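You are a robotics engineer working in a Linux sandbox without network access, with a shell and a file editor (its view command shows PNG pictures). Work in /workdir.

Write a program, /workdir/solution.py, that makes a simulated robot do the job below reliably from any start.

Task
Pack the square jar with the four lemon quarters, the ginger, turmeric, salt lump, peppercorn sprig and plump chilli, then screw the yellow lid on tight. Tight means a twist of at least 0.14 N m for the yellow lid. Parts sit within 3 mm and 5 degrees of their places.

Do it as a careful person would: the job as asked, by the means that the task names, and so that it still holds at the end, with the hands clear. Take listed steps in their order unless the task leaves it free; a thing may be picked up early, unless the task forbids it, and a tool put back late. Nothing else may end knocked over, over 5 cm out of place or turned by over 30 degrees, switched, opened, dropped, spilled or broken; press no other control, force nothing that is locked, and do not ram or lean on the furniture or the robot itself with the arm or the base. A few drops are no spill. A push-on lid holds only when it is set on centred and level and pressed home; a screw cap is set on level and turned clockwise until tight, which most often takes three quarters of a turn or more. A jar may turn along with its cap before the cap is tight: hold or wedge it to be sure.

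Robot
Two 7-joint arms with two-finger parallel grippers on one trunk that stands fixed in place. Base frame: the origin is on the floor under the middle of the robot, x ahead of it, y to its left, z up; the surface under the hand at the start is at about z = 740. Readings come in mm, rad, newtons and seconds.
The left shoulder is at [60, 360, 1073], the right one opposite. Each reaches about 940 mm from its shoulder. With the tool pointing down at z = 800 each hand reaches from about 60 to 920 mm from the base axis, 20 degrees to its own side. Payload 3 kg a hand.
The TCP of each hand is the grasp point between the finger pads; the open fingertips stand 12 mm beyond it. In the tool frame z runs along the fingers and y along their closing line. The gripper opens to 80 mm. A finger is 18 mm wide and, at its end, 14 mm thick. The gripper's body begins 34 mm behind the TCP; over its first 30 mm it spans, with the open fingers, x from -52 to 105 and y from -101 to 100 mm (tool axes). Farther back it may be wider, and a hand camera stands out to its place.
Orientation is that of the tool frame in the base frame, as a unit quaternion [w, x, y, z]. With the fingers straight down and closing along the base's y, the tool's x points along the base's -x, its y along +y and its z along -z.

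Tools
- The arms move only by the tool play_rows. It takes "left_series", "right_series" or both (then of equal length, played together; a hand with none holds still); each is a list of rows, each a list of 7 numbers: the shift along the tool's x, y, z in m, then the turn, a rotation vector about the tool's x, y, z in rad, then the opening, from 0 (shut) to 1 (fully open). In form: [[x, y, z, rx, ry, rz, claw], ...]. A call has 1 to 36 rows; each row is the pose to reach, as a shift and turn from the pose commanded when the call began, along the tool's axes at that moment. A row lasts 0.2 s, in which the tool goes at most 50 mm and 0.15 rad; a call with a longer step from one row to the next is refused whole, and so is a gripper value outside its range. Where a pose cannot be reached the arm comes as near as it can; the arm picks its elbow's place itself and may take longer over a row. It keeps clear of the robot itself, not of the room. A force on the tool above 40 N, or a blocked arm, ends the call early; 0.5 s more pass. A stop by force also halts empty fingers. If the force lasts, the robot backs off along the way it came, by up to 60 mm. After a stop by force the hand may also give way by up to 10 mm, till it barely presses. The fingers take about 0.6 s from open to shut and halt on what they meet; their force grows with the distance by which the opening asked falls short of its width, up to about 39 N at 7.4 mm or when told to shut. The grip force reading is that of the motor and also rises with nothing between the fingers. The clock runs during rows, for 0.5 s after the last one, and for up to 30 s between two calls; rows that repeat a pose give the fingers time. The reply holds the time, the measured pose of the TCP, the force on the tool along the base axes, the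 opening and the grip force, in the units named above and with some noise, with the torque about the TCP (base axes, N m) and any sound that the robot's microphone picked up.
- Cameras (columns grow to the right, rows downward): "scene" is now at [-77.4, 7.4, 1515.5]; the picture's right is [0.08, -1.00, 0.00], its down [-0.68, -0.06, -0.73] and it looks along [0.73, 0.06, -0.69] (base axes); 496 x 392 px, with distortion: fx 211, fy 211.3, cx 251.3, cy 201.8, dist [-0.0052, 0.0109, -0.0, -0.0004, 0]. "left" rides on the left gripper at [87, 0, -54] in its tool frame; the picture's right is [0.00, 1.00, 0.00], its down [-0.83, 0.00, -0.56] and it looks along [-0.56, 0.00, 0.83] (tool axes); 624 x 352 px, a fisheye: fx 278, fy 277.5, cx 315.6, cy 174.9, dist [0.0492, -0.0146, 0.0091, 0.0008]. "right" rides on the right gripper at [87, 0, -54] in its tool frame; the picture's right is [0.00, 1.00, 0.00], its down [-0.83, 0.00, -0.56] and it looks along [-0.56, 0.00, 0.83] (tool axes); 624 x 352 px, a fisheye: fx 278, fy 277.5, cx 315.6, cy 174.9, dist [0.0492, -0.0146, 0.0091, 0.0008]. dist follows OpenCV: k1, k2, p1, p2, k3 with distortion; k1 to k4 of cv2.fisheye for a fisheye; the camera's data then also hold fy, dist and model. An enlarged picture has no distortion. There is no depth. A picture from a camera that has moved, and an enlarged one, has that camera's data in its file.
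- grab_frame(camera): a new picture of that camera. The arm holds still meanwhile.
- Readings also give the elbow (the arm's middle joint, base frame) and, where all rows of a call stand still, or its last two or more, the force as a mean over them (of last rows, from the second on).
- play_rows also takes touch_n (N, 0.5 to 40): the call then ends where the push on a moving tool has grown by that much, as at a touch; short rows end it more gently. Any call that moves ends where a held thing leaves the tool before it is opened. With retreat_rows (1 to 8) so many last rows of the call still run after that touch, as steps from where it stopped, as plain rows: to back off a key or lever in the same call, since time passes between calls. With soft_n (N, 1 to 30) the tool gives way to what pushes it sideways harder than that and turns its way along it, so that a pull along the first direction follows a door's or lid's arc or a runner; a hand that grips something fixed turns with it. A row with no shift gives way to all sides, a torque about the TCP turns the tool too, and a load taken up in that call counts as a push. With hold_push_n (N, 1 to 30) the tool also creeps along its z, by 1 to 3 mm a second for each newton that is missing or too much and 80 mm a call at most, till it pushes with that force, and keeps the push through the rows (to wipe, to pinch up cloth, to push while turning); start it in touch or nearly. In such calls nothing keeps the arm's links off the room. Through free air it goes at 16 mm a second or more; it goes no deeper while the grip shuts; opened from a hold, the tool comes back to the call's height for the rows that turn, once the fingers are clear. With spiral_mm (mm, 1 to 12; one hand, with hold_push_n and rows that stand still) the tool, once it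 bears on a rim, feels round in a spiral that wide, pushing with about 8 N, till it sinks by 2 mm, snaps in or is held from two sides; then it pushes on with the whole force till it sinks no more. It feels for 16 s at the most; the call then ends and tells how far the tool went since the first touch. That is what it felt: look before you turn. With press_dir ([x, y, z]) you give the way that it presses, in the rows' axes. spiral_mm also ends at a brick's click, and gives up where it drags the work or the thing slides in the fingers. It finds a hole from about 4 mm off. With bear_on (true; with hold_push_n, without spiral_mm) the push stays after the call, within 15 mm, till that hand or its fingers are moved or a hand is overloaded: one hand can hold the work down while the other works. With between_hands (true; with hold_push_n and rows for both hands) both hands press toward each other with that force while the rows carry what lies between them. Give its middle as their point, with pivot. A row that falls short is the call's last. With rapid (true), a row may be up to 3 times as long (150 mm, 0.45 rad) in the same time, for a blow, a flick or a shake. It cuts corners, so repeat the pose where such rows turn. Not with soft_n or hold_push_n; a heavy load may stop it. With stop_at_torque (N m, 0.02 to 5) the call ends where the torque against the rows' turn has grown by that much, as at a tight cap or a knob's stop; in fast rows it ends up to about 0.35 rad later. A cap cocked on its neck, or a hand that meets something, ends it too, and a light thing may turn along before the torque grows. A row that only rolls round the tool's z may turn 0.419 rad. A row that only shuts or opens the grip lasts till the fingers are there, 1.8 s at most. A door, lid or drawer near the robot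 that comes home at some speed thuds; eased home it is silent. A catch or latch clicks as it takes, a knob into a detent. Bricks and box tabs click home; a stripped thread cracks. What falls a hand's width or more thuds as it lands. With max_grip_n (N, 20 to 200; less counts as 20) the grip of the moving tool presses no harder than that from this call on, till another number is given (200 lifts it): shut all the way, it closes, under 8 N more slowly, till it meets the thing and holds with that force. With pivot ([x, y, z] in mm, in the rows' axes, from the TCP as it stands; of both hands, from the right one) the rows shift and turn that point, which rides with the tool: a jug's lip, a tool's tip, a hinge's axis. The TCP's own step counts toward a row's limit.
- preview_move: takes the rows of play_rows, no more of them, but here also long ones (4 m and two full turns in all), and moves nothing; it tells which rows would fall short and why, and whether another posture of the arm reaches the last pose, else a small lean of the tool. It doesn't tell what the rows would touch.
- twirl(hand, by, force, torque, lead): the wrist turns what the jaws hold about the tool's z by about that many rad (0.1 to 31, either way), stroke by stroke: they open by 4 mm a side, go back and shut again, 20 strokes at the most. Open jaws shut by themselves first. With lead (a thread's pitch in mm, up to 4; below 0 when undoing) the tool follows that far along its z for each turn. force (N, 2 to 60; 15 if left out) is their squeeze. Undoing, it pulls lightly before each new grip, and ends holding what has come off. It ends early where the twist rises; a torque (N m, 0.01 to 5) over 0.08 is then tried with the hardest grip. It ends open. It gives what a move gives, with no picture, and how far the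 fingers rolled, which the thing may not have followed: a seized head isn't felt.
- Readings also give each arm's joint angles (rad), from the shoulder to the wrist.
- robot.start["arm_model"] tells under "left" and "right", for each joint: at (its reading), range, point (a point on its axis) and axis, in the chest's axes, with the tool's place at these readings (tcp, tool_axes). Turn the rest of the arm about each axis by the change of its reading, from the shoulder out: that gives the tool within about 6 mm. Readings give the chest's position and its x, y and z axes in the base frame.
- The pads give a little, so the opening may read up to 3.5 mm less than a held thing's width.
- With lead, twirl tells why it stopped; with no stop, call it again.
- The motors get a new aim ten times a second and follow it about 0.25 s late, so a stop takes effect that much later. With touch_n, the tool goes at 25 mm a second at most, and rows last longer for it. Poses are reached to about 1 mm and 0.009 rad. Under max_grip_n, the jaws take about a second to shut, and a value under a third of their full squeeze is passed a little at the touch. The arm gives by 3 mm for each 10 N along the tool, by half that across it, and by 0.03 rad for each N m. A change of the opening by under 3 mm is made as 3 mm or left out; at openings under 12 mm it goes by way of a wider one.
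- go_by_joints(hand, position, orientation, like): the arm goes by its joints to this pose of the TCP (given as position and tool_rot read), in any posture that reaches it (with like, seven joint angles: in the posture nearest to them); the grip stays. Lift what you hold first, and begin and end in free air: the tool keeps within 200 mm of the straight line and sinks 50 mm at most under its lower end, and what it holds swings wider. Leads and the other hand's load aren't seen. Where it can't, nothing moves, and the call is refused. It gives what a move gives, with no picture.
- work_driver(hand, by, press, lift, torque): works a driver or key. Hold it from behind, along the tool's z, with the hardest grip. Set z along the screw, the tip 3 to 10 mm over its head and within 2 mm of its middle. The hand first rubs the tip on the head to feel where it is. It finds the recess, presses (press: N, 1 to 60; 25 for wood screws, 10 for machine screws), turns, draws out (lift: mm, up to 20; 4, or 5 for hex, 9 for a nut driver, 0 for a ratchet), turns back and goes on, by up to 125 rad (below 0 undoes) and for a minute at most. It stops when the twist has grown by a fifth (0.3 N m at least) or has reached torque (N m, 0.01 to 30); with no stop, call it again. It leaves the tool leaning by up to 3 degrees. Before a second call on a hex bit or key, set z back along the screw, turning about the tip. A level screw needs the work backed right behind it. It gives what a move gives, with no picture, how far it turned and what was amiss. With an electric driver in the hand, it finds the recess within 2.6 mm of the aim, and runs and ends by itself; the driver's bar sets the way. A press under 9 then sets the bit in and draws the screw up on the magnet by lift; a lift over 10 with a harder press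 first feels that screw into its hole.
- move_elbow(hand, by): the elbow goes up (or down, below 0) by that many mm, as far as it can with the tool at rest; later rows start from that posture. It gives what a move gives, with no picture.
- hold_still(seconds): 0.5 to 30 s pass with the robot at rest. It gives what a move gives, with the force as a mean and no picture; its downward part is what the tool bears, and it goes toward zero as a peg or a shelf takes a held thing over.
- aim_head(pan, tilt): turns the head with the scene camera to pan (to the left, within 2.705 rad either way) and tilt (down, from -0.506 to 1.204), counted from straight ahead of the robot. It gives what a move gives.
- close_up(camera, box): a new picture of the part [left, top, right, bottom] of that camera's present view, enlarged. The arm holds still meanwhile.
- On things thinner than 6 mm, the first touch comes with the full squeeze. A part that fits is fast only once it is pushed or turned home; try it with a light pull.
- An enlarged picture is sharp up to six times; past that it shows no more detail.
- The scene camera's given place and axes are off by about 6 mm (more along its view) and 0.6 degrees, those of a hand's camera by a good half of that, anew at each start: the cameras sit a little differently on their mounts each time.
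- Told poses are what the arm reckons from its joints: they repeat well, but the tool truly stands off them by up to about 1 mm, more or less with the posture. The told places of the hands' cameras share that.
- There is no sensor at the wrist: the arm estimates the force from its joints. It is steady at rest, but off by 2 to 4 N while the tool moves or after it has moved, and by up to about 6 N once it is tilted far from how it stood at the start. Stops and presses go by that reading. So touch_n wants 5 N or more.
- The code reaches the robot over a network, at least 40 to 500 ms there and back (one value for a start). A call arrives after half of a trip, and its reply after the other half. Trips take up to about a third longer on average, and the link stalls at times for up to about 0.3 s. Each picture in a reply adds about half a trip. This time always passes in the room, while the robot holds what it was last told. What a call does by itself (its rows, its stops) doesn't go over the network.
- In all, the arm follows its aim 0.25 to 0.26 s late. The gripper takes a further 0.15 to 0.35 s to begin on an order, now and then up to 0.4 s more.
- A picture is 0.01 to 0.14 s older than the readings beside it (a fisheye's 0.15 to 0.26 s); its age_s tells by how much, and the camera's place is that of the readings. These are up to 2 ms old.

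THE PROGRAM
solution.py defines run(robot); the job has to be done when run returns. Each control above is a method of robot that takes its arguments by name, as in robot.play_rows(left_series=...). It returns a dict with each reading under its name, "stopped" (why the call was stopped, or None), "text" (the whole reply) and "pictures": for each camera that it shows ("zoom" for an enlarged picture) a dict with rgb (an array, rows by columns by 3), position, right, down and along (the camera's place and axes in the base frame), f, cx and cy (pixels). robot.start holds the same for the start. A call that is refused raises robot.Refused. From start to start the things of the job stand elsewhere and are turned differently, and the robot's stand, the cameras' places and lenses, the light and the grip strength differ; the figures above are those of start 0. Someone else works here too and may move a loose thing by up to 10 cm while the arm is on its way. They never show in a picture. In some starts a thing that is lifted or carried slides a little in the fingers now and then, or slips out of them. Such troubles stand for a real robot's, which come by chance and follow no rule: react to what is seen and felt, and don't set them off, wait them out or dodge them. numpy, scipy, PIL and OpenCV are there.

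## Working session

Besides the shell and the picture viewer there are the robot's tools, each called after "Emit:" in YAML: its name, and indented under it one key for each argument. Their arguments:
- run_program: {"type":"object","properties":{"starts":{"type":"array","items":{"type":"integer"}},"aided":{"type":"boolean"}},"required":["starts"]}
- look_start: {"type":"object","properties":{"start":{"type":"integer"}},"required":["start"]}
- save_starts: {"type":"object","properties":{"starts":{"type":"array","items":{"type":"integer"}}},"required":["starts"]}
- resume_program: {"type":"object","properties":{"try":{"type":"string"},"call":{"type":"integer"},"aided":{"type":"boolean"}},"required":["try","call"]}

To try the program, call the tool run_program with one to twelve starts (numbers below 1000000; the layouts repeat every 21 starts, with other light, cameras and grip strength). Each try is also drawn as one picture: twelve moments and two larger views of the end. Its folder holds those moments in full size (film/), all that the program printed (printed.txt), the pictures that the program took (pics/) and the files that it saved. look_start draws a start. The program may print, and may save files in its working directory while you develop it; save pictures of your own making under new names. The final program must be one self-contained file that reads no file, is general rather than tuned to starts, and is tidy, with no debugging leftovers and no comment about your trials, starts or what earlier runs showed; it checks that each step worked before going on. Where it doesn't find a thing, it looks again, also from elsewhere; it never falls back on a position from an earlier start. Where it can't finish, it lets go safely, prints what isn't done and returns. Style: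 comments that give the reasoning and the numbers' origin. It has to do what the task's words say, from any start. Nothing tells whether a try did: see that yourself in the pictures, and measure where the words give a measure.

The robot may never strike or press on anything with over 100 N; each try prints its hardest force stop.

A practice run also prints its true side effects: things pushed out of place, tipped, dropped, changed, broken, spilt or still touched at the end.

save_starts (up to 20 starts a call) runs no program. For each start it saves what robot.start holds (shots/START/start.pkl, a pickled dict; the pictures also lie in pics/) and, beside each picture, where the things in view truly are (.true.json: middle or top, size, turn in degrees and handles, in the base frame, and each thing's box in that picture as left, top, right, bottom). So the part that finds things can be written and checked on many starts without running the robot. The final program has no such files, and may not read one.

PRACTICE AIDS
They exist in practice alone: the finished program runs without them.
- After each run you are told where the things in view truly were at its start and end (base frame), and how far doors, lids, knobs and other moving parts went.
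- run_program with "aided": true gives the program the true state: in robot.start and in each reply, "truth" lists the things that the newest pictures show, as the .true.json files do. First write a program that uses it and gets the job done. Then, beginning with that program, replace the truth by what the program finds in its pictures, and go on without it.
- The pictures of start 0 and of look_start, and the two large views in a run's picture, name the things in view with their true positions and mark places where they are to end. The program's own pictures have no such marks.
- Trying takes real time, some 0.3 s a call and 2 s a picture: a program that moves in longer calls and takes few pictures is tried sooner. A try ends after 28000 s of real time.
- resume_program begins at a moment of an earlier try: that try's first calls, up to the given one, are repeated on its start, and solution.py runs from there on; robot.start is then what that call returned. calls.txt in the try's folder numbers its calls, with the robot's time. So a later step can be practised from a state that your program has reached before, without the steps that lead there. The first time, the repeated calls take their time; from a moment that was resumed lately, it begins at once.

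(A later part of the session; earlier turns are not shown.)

View /workdir/pics/retry5000.png

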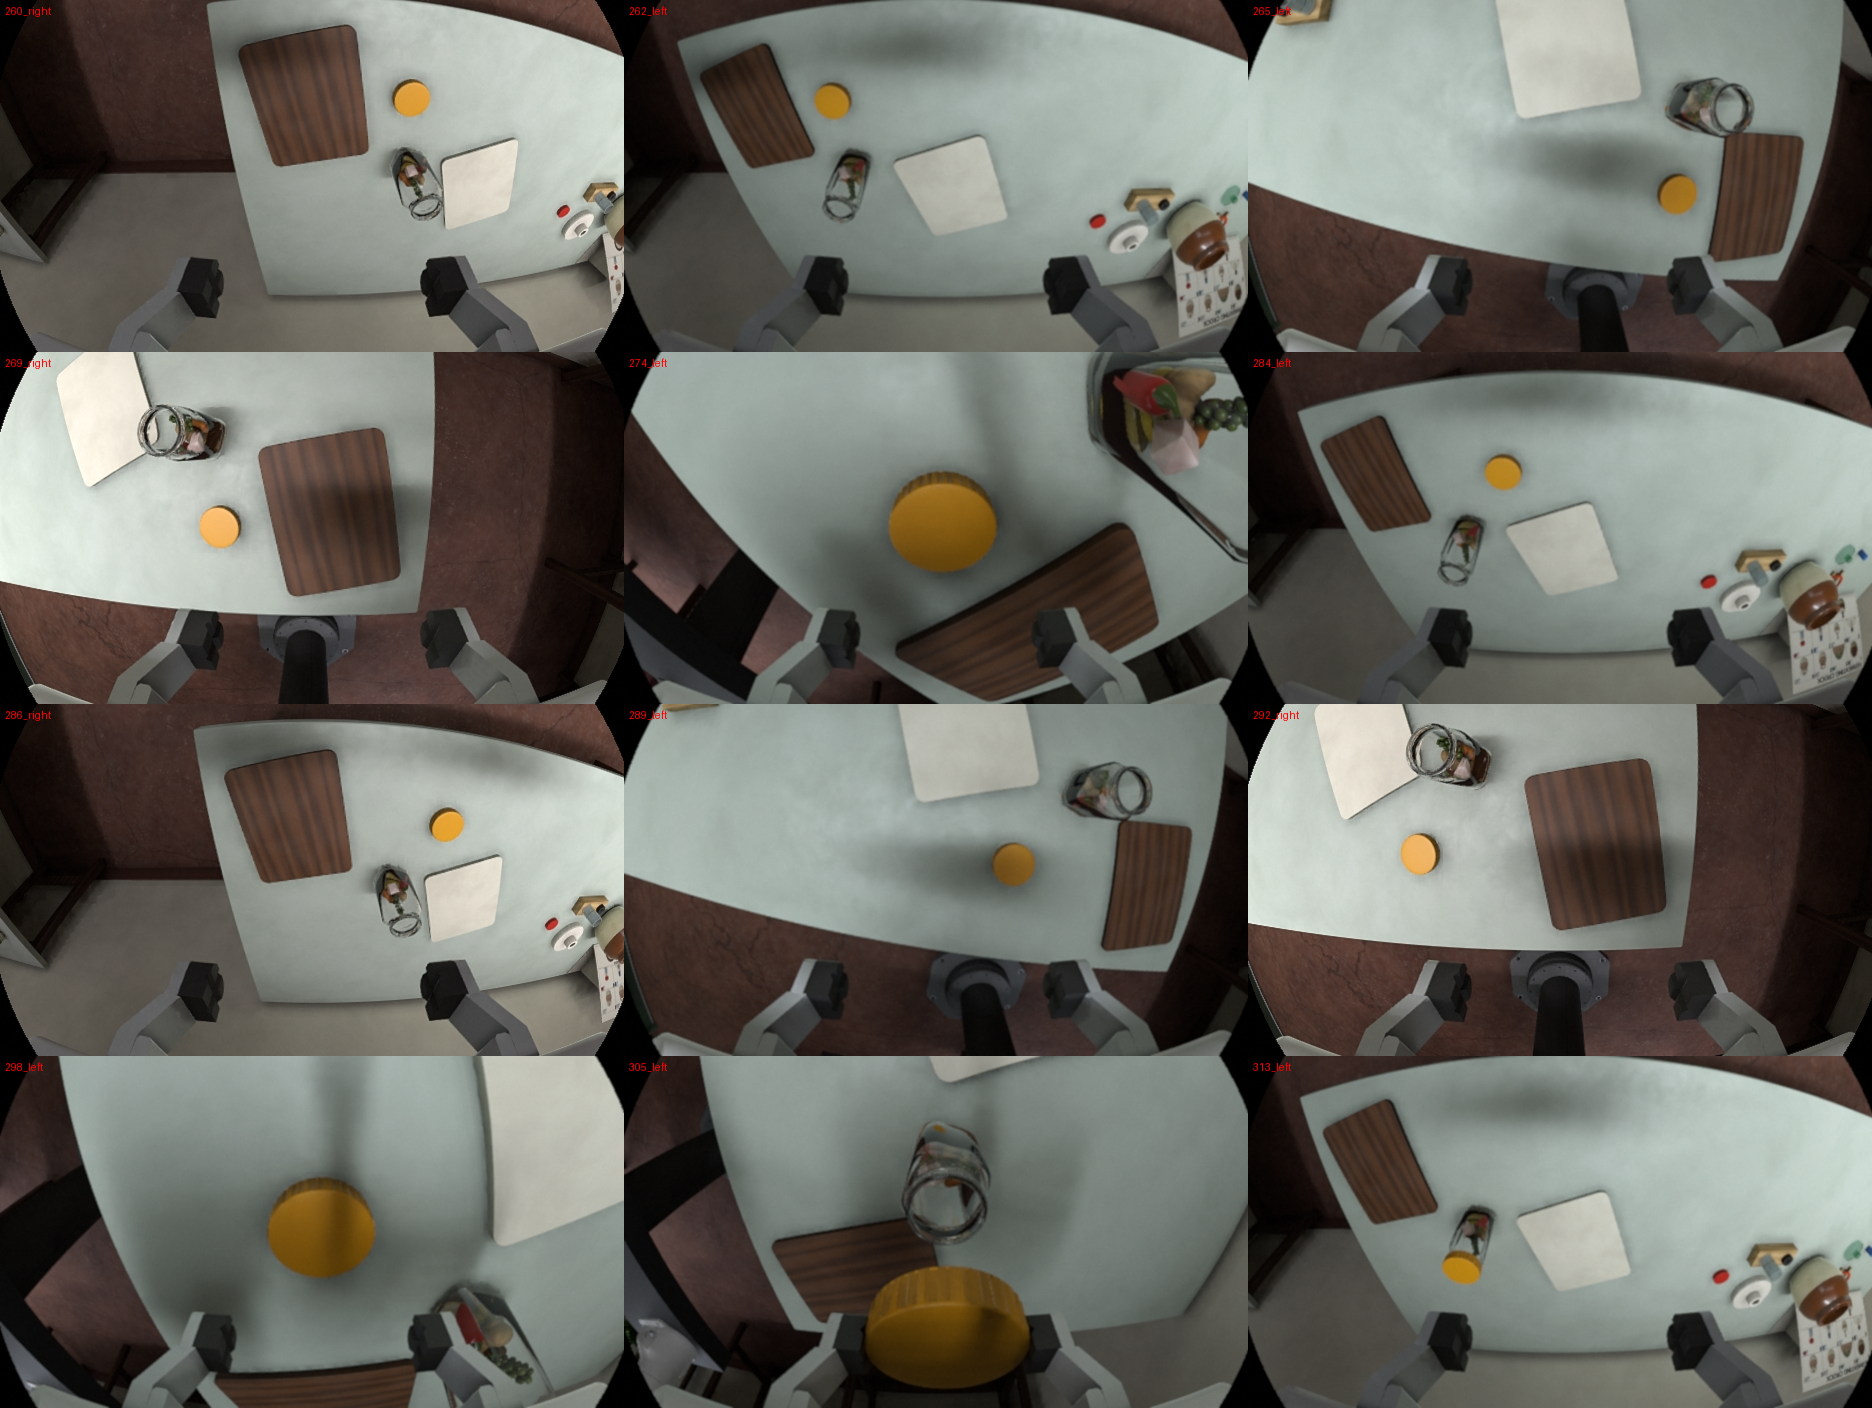

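View /workdir/pics/retry5021.png

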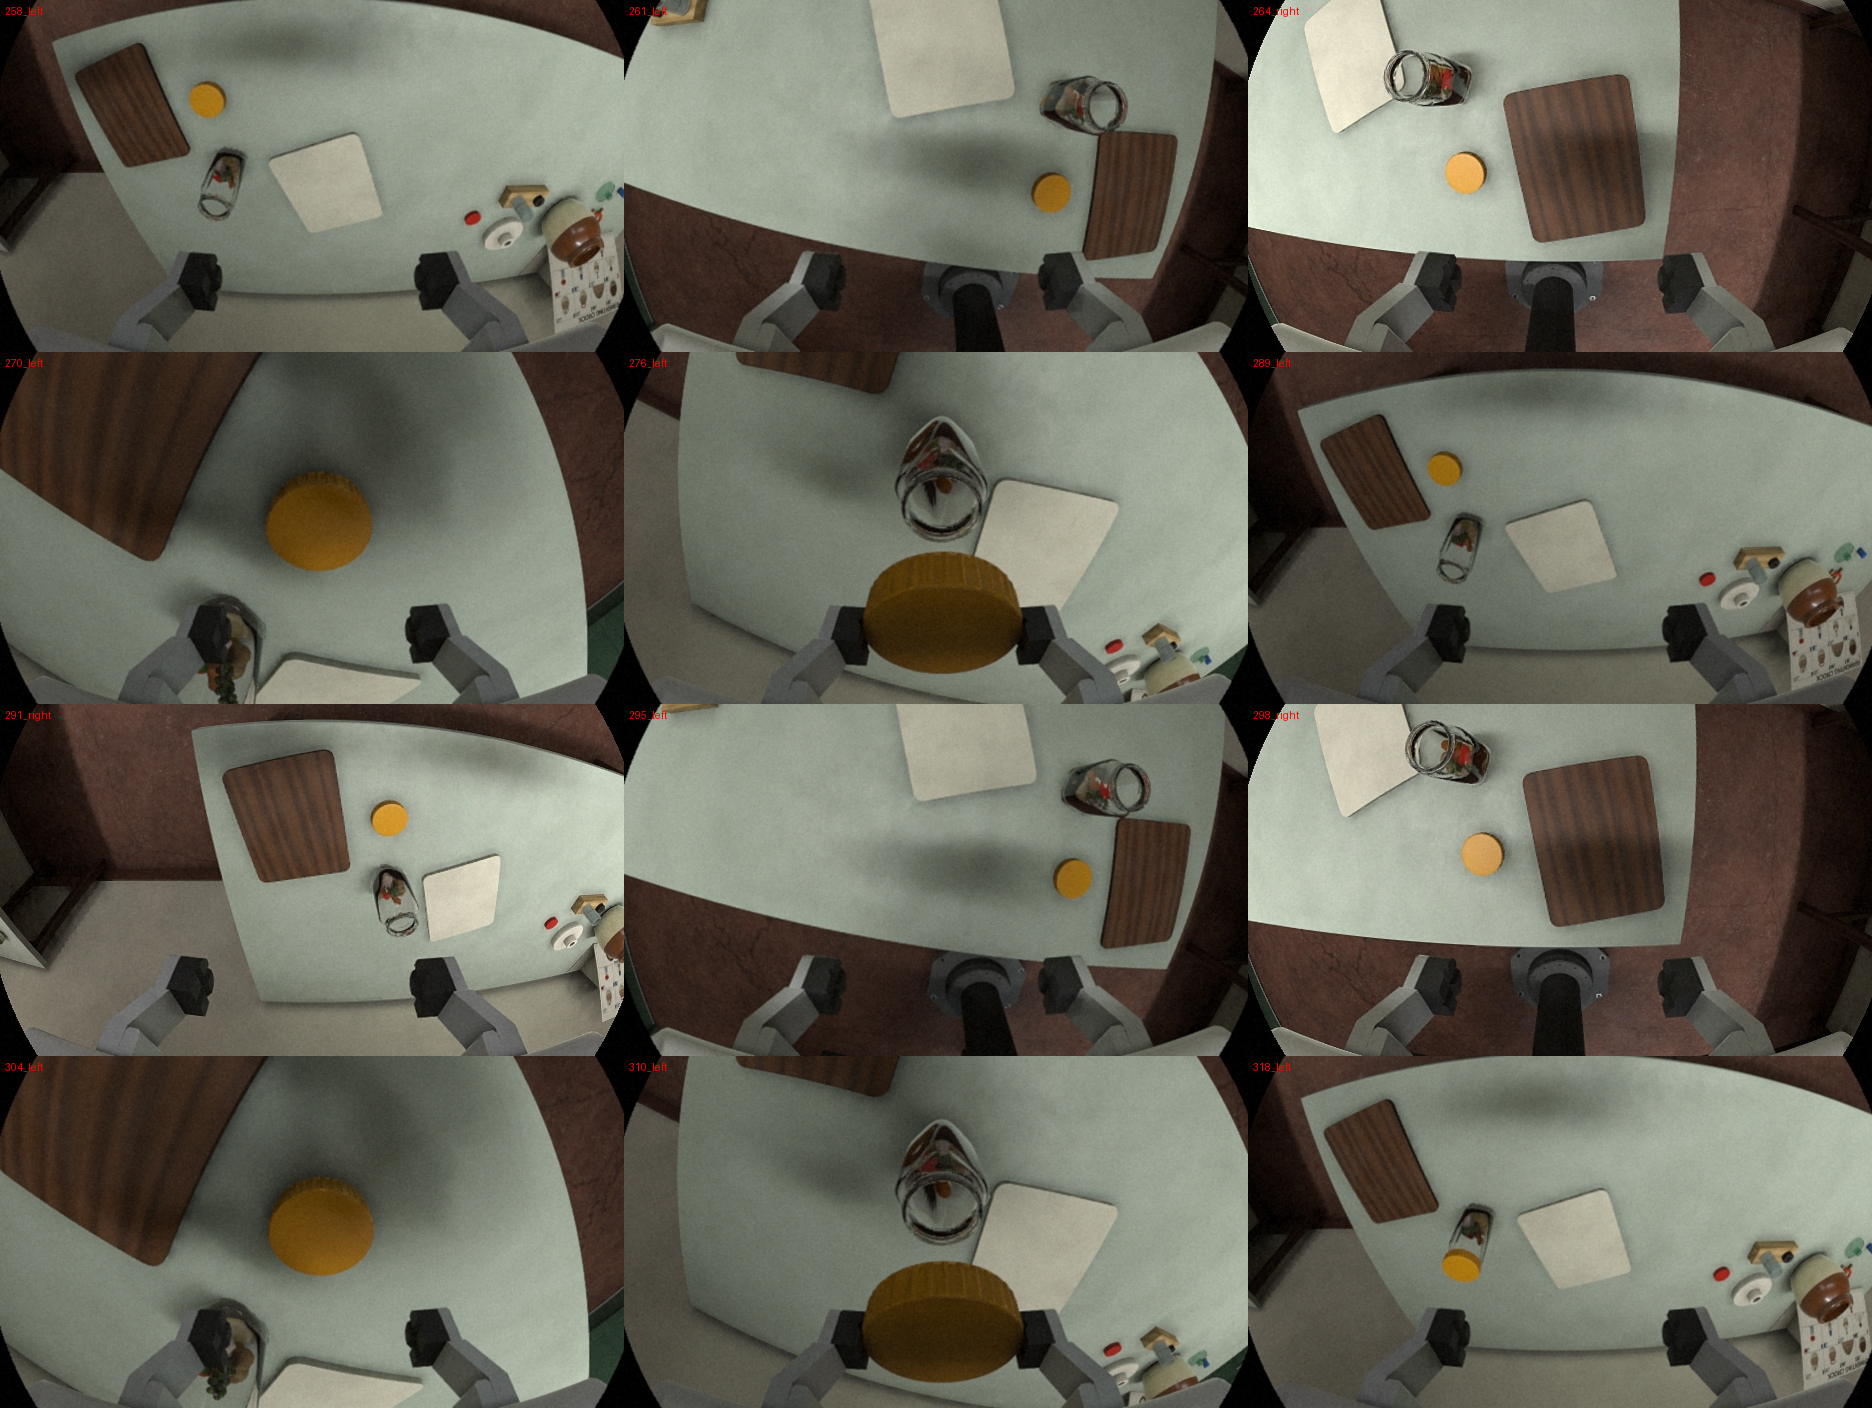

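```bash
cd /workdir && sed -n 1085,1269p solution.py; grep -n "open(\|pickle\|truth\|imwrite\|\.save(" solution.py
```

```text
        self.check_load()
        self.packed[self.load.thing.name] += 1
        self.load = None
        hand.grip(hand.width + 16)
        hand.rise()

    def move_jar(self, spot):
        """Carries the jar by its neck, only just clear of what is on the way."""
        world = self.world
        poses = [pose for arm in self.arms.values() for pose in neck_grips(arm, world, spot)]
        if not poses:
            raise Trouble("no hand can move the jar")
        pose = min(poses, key=lambda pose: pose.cost)
        hand = self.approach(pose)
        hand.grip(pose.opening)
        p = at(self.confirm(hand.look(), world.jar).xy, pose.p[2])
        hand.slide(p + 35 * UP, pose.rot)
        hand.lower(p, pose.rot)
        hand.grip(0, 200)
        if self.home is None:
            self.home = world.jar.xy
        lift = path_height(world, spot) - TABLE + 6
        try:
            for goal, step in ((p + lift * UP, 5), (at(spot, p[2] + lift), 15)):
                if not hand.holds:
                    raise Trouble("the jar is not in the fingers")
                hand.slide(goal, step=step)
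        finally:
            hand.lower(at(hand.p[:2], p[2] - 1), early=np.inf)
        hand.grip(pose.opening)
        hand.rise()
        world.jar.xy = spot

    def set_lid(self):
        """Lowers the lid till it rests on the thread. If it lands on the rim, it is lifted
        and tried beside that, since pressing on would cock it. If it stops at any other
        height, it has slid or tipped in the fingers and is laid down to be gripped afresh."""
        jar, hand = self.world.jar, self.hands["left"]
        poses = lid_on_poses(hand.arm, self.world, self.load)
        if not poses:
            return self.put_back()
        pose = poses[0]
        self.approach(pose)
        self.check_load()
        aim = pose.p + at(self.confirm(hand.look(), jar).xy - jar.xy, 0)
        hand.slide(aim + 45 * UP, pose.rot)
        for offset in islice(self.lid_tries, len(LID_TRIES)):
            p = aim + at(offset, 0)
            hand.lower(p + 25 * UP, pose.rot)
            touched = hand.slide(p - 6 * UP, pose.rot, step=1.0, touch_n=6)
            self.check_load()
            if not touched:
                raise Trouble("the lid found no neck to rest on")
            gap = hand.p[2] - p[2]
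            if gap < 2:          # twice the arm's error
                self.load, self.torques = None, []
                hand.grip(pose.opening)
                return hand.rise()
            if abs(SEATED + gap - RIM) > 2:
                break
        self.put_back()
        raise Trouble("the lid did not go on")

    def stroke(self, hand):
        """Grips the lid and turns it notch by notch, slowly, so that a stop comes in time.
        Tells whether it was firm within three notches. Firm is well over the 0.14 N m
        that are asked: a stop at 0.45, or the 0.3 at which the fingers slip, which is
        told from the loose lid's torque by the mean of three readings (error 0.06)."""
        hand.grip(0)
        if abs(hand.width - 2 * LID_RADIUS) > 4:
            raise Trouble("the fingers missed the lid")
        for notches in range(1, round(STROKE / NOTCH) + 1):
            stopped = hand.play([[0, 0, 0, 0, 0, min(i / 5, 1) * NOTCH] for i in range(1, 8)], stop_at_torque=0.45)
            self.torques.append(hand.read("ft_torque")[2])
            loose = np.mean(self.torques[:round(LEAST_TURN / NOTCH)])
            if stopped or notches >= 3 and np.mean(self.torques[-3:]) > loose + 0.18:
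                break
        return notches <= 3

    def screw(self):
        """One hand holds the jar; the other turns the lid till it is firm in three
        fresh grips running, as one reading may deceive."""
        world, hand = self.world, self.hands["left"]
        holds = holding_poses(self.arms["right"], world, world.jar.xy)
        if not holds:
            raise Trouble("the jar cannot be held where it stands")
        hold, holder = holds[0], self.approach(holds[0])
        before = hold.p + at(self.confirm(holder.look(), world.jar).xy - world.jar.xy, 0)
        holder.lower(before, hold.rot)
        try:
            holder.lower(before + at(BACK_OFF * heading(hold.facing), 0), hold.rot)
            holder.grip(0, 200)
            if not 2 * JAR_HALF - 5 < holder.width < 2 * JAR_CORNER:
                raise Trouble("the fingers missed the jar")
            start = tool_axes(hold.facing + STROKE / 2)
            hand.travel(at(world.jar.xy, TRANSIT), start)
            hand.grip(74)
            xy = self.confirm(hand.look(), world.jar).xy
            hand.lower(at(xy, self.lid_top), start)
            firm = 0
            while not self.tight and self.turned < MOST_TURN:
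                firm = firm + 1 if self.stroke(hand) else 0
                self.tight = firm == 3
                hand.grip(74)
                hand.slide(at(xy, self.lid_top), start)
        finally:
            hand.grip(80)
            self.send("left", "wait")
            holder.grip(80)
            holder.slide(before, hold.rot, step=10)
            holder.rise()

    def go_for(self, things):
        """Picks up the first of these things, or else makes room for that."""
        self.target = things[0]
        for cramped in (False, True):
            if pose := choose_grip(self.arms, self.world, things[0], cramped):
                return self.fetch(things[0], pose)
            if (spot := choose_spot(self.arms, self.world, things, cramped)) is not None:
                return self.move_jar(spot)
        raise Trouble(f"no grip reaches the {things[0].name}")

    def step(self):
        """Looks, and does whatever comes next; tells when nothing is left."""
        self.target = None
        self.survey()
        self.check_load()
        world = self.world
        if self.tight:
            if not self.jar_aside:
                return True
            self.move_jar(self.home)
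        elif world.capped:
            if self.turned >= MOST_TURN:
                return True
            self.screw()
        elif self.load is None:
            if self.missing and not world.pieces and self.troubles < 3:
                raise Trouble(f"not in sight: {', '.join(self.missing)}")
            # In the order of the task, the nearest lemon first; what keeps failing goes last.
            things = sorted(world.pieces, key=lambda piece: (
                self.failures(piece) > 1, list(WANTED).index(piece.name), piece.xy[0]))
            things += [world.lid] if world.lid else []
            if not things:
                raise Trouble("the lid is not in sight")
            self.go_for(things)
        if self.load:
            self.set_lid() if self.load.thing.name == "lid" else self.drop_in()
        return False

    def attempt(self, action, *arguments):
        """Does a step. After trouble, fingers with no load open and both hands rise."""
        try:
            done, self.troubles = action(*arguments), 0
            return done
        except Trouble as trouble:
            print("Trouble:", trouble)
        self.troubles += 1
        self.setbacks += [self.target] if self.target else []
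        for hand in self.hands.values():
            if hand.station != "wait":
                hand.station = None
            with suppress(Trouble):
                if not hand.loaded and hand.opening < hand.width + 10:
                    hand.grip(hand.width + 16)
                hand.rise()
        return False

    def work(self):
        self.attempt(self.calibrate)
        for _ in range(40):          # a job without trouble takes about 15 steps
            if self.attempt(self.step):
                break
        if self.load:
            self.attempt(self.put_back)
        for name in HANDS:
            self.attempt(self.send, name, "wait")
        undone = [f"{count} {name} not seen to go in" for name, count in self.missing.items()]
        undone += ["the lid is not screwed home"] * (not self.tight or self.turned < LEAST_TURN)
        undone += ["the jar is not back in its place"] * self.jar_aside
        print("Not done: " + "; ".join(undone) if undone else "The jar is packed and its lid is tight.")


def run(robot):
    Job(robot).work()
```

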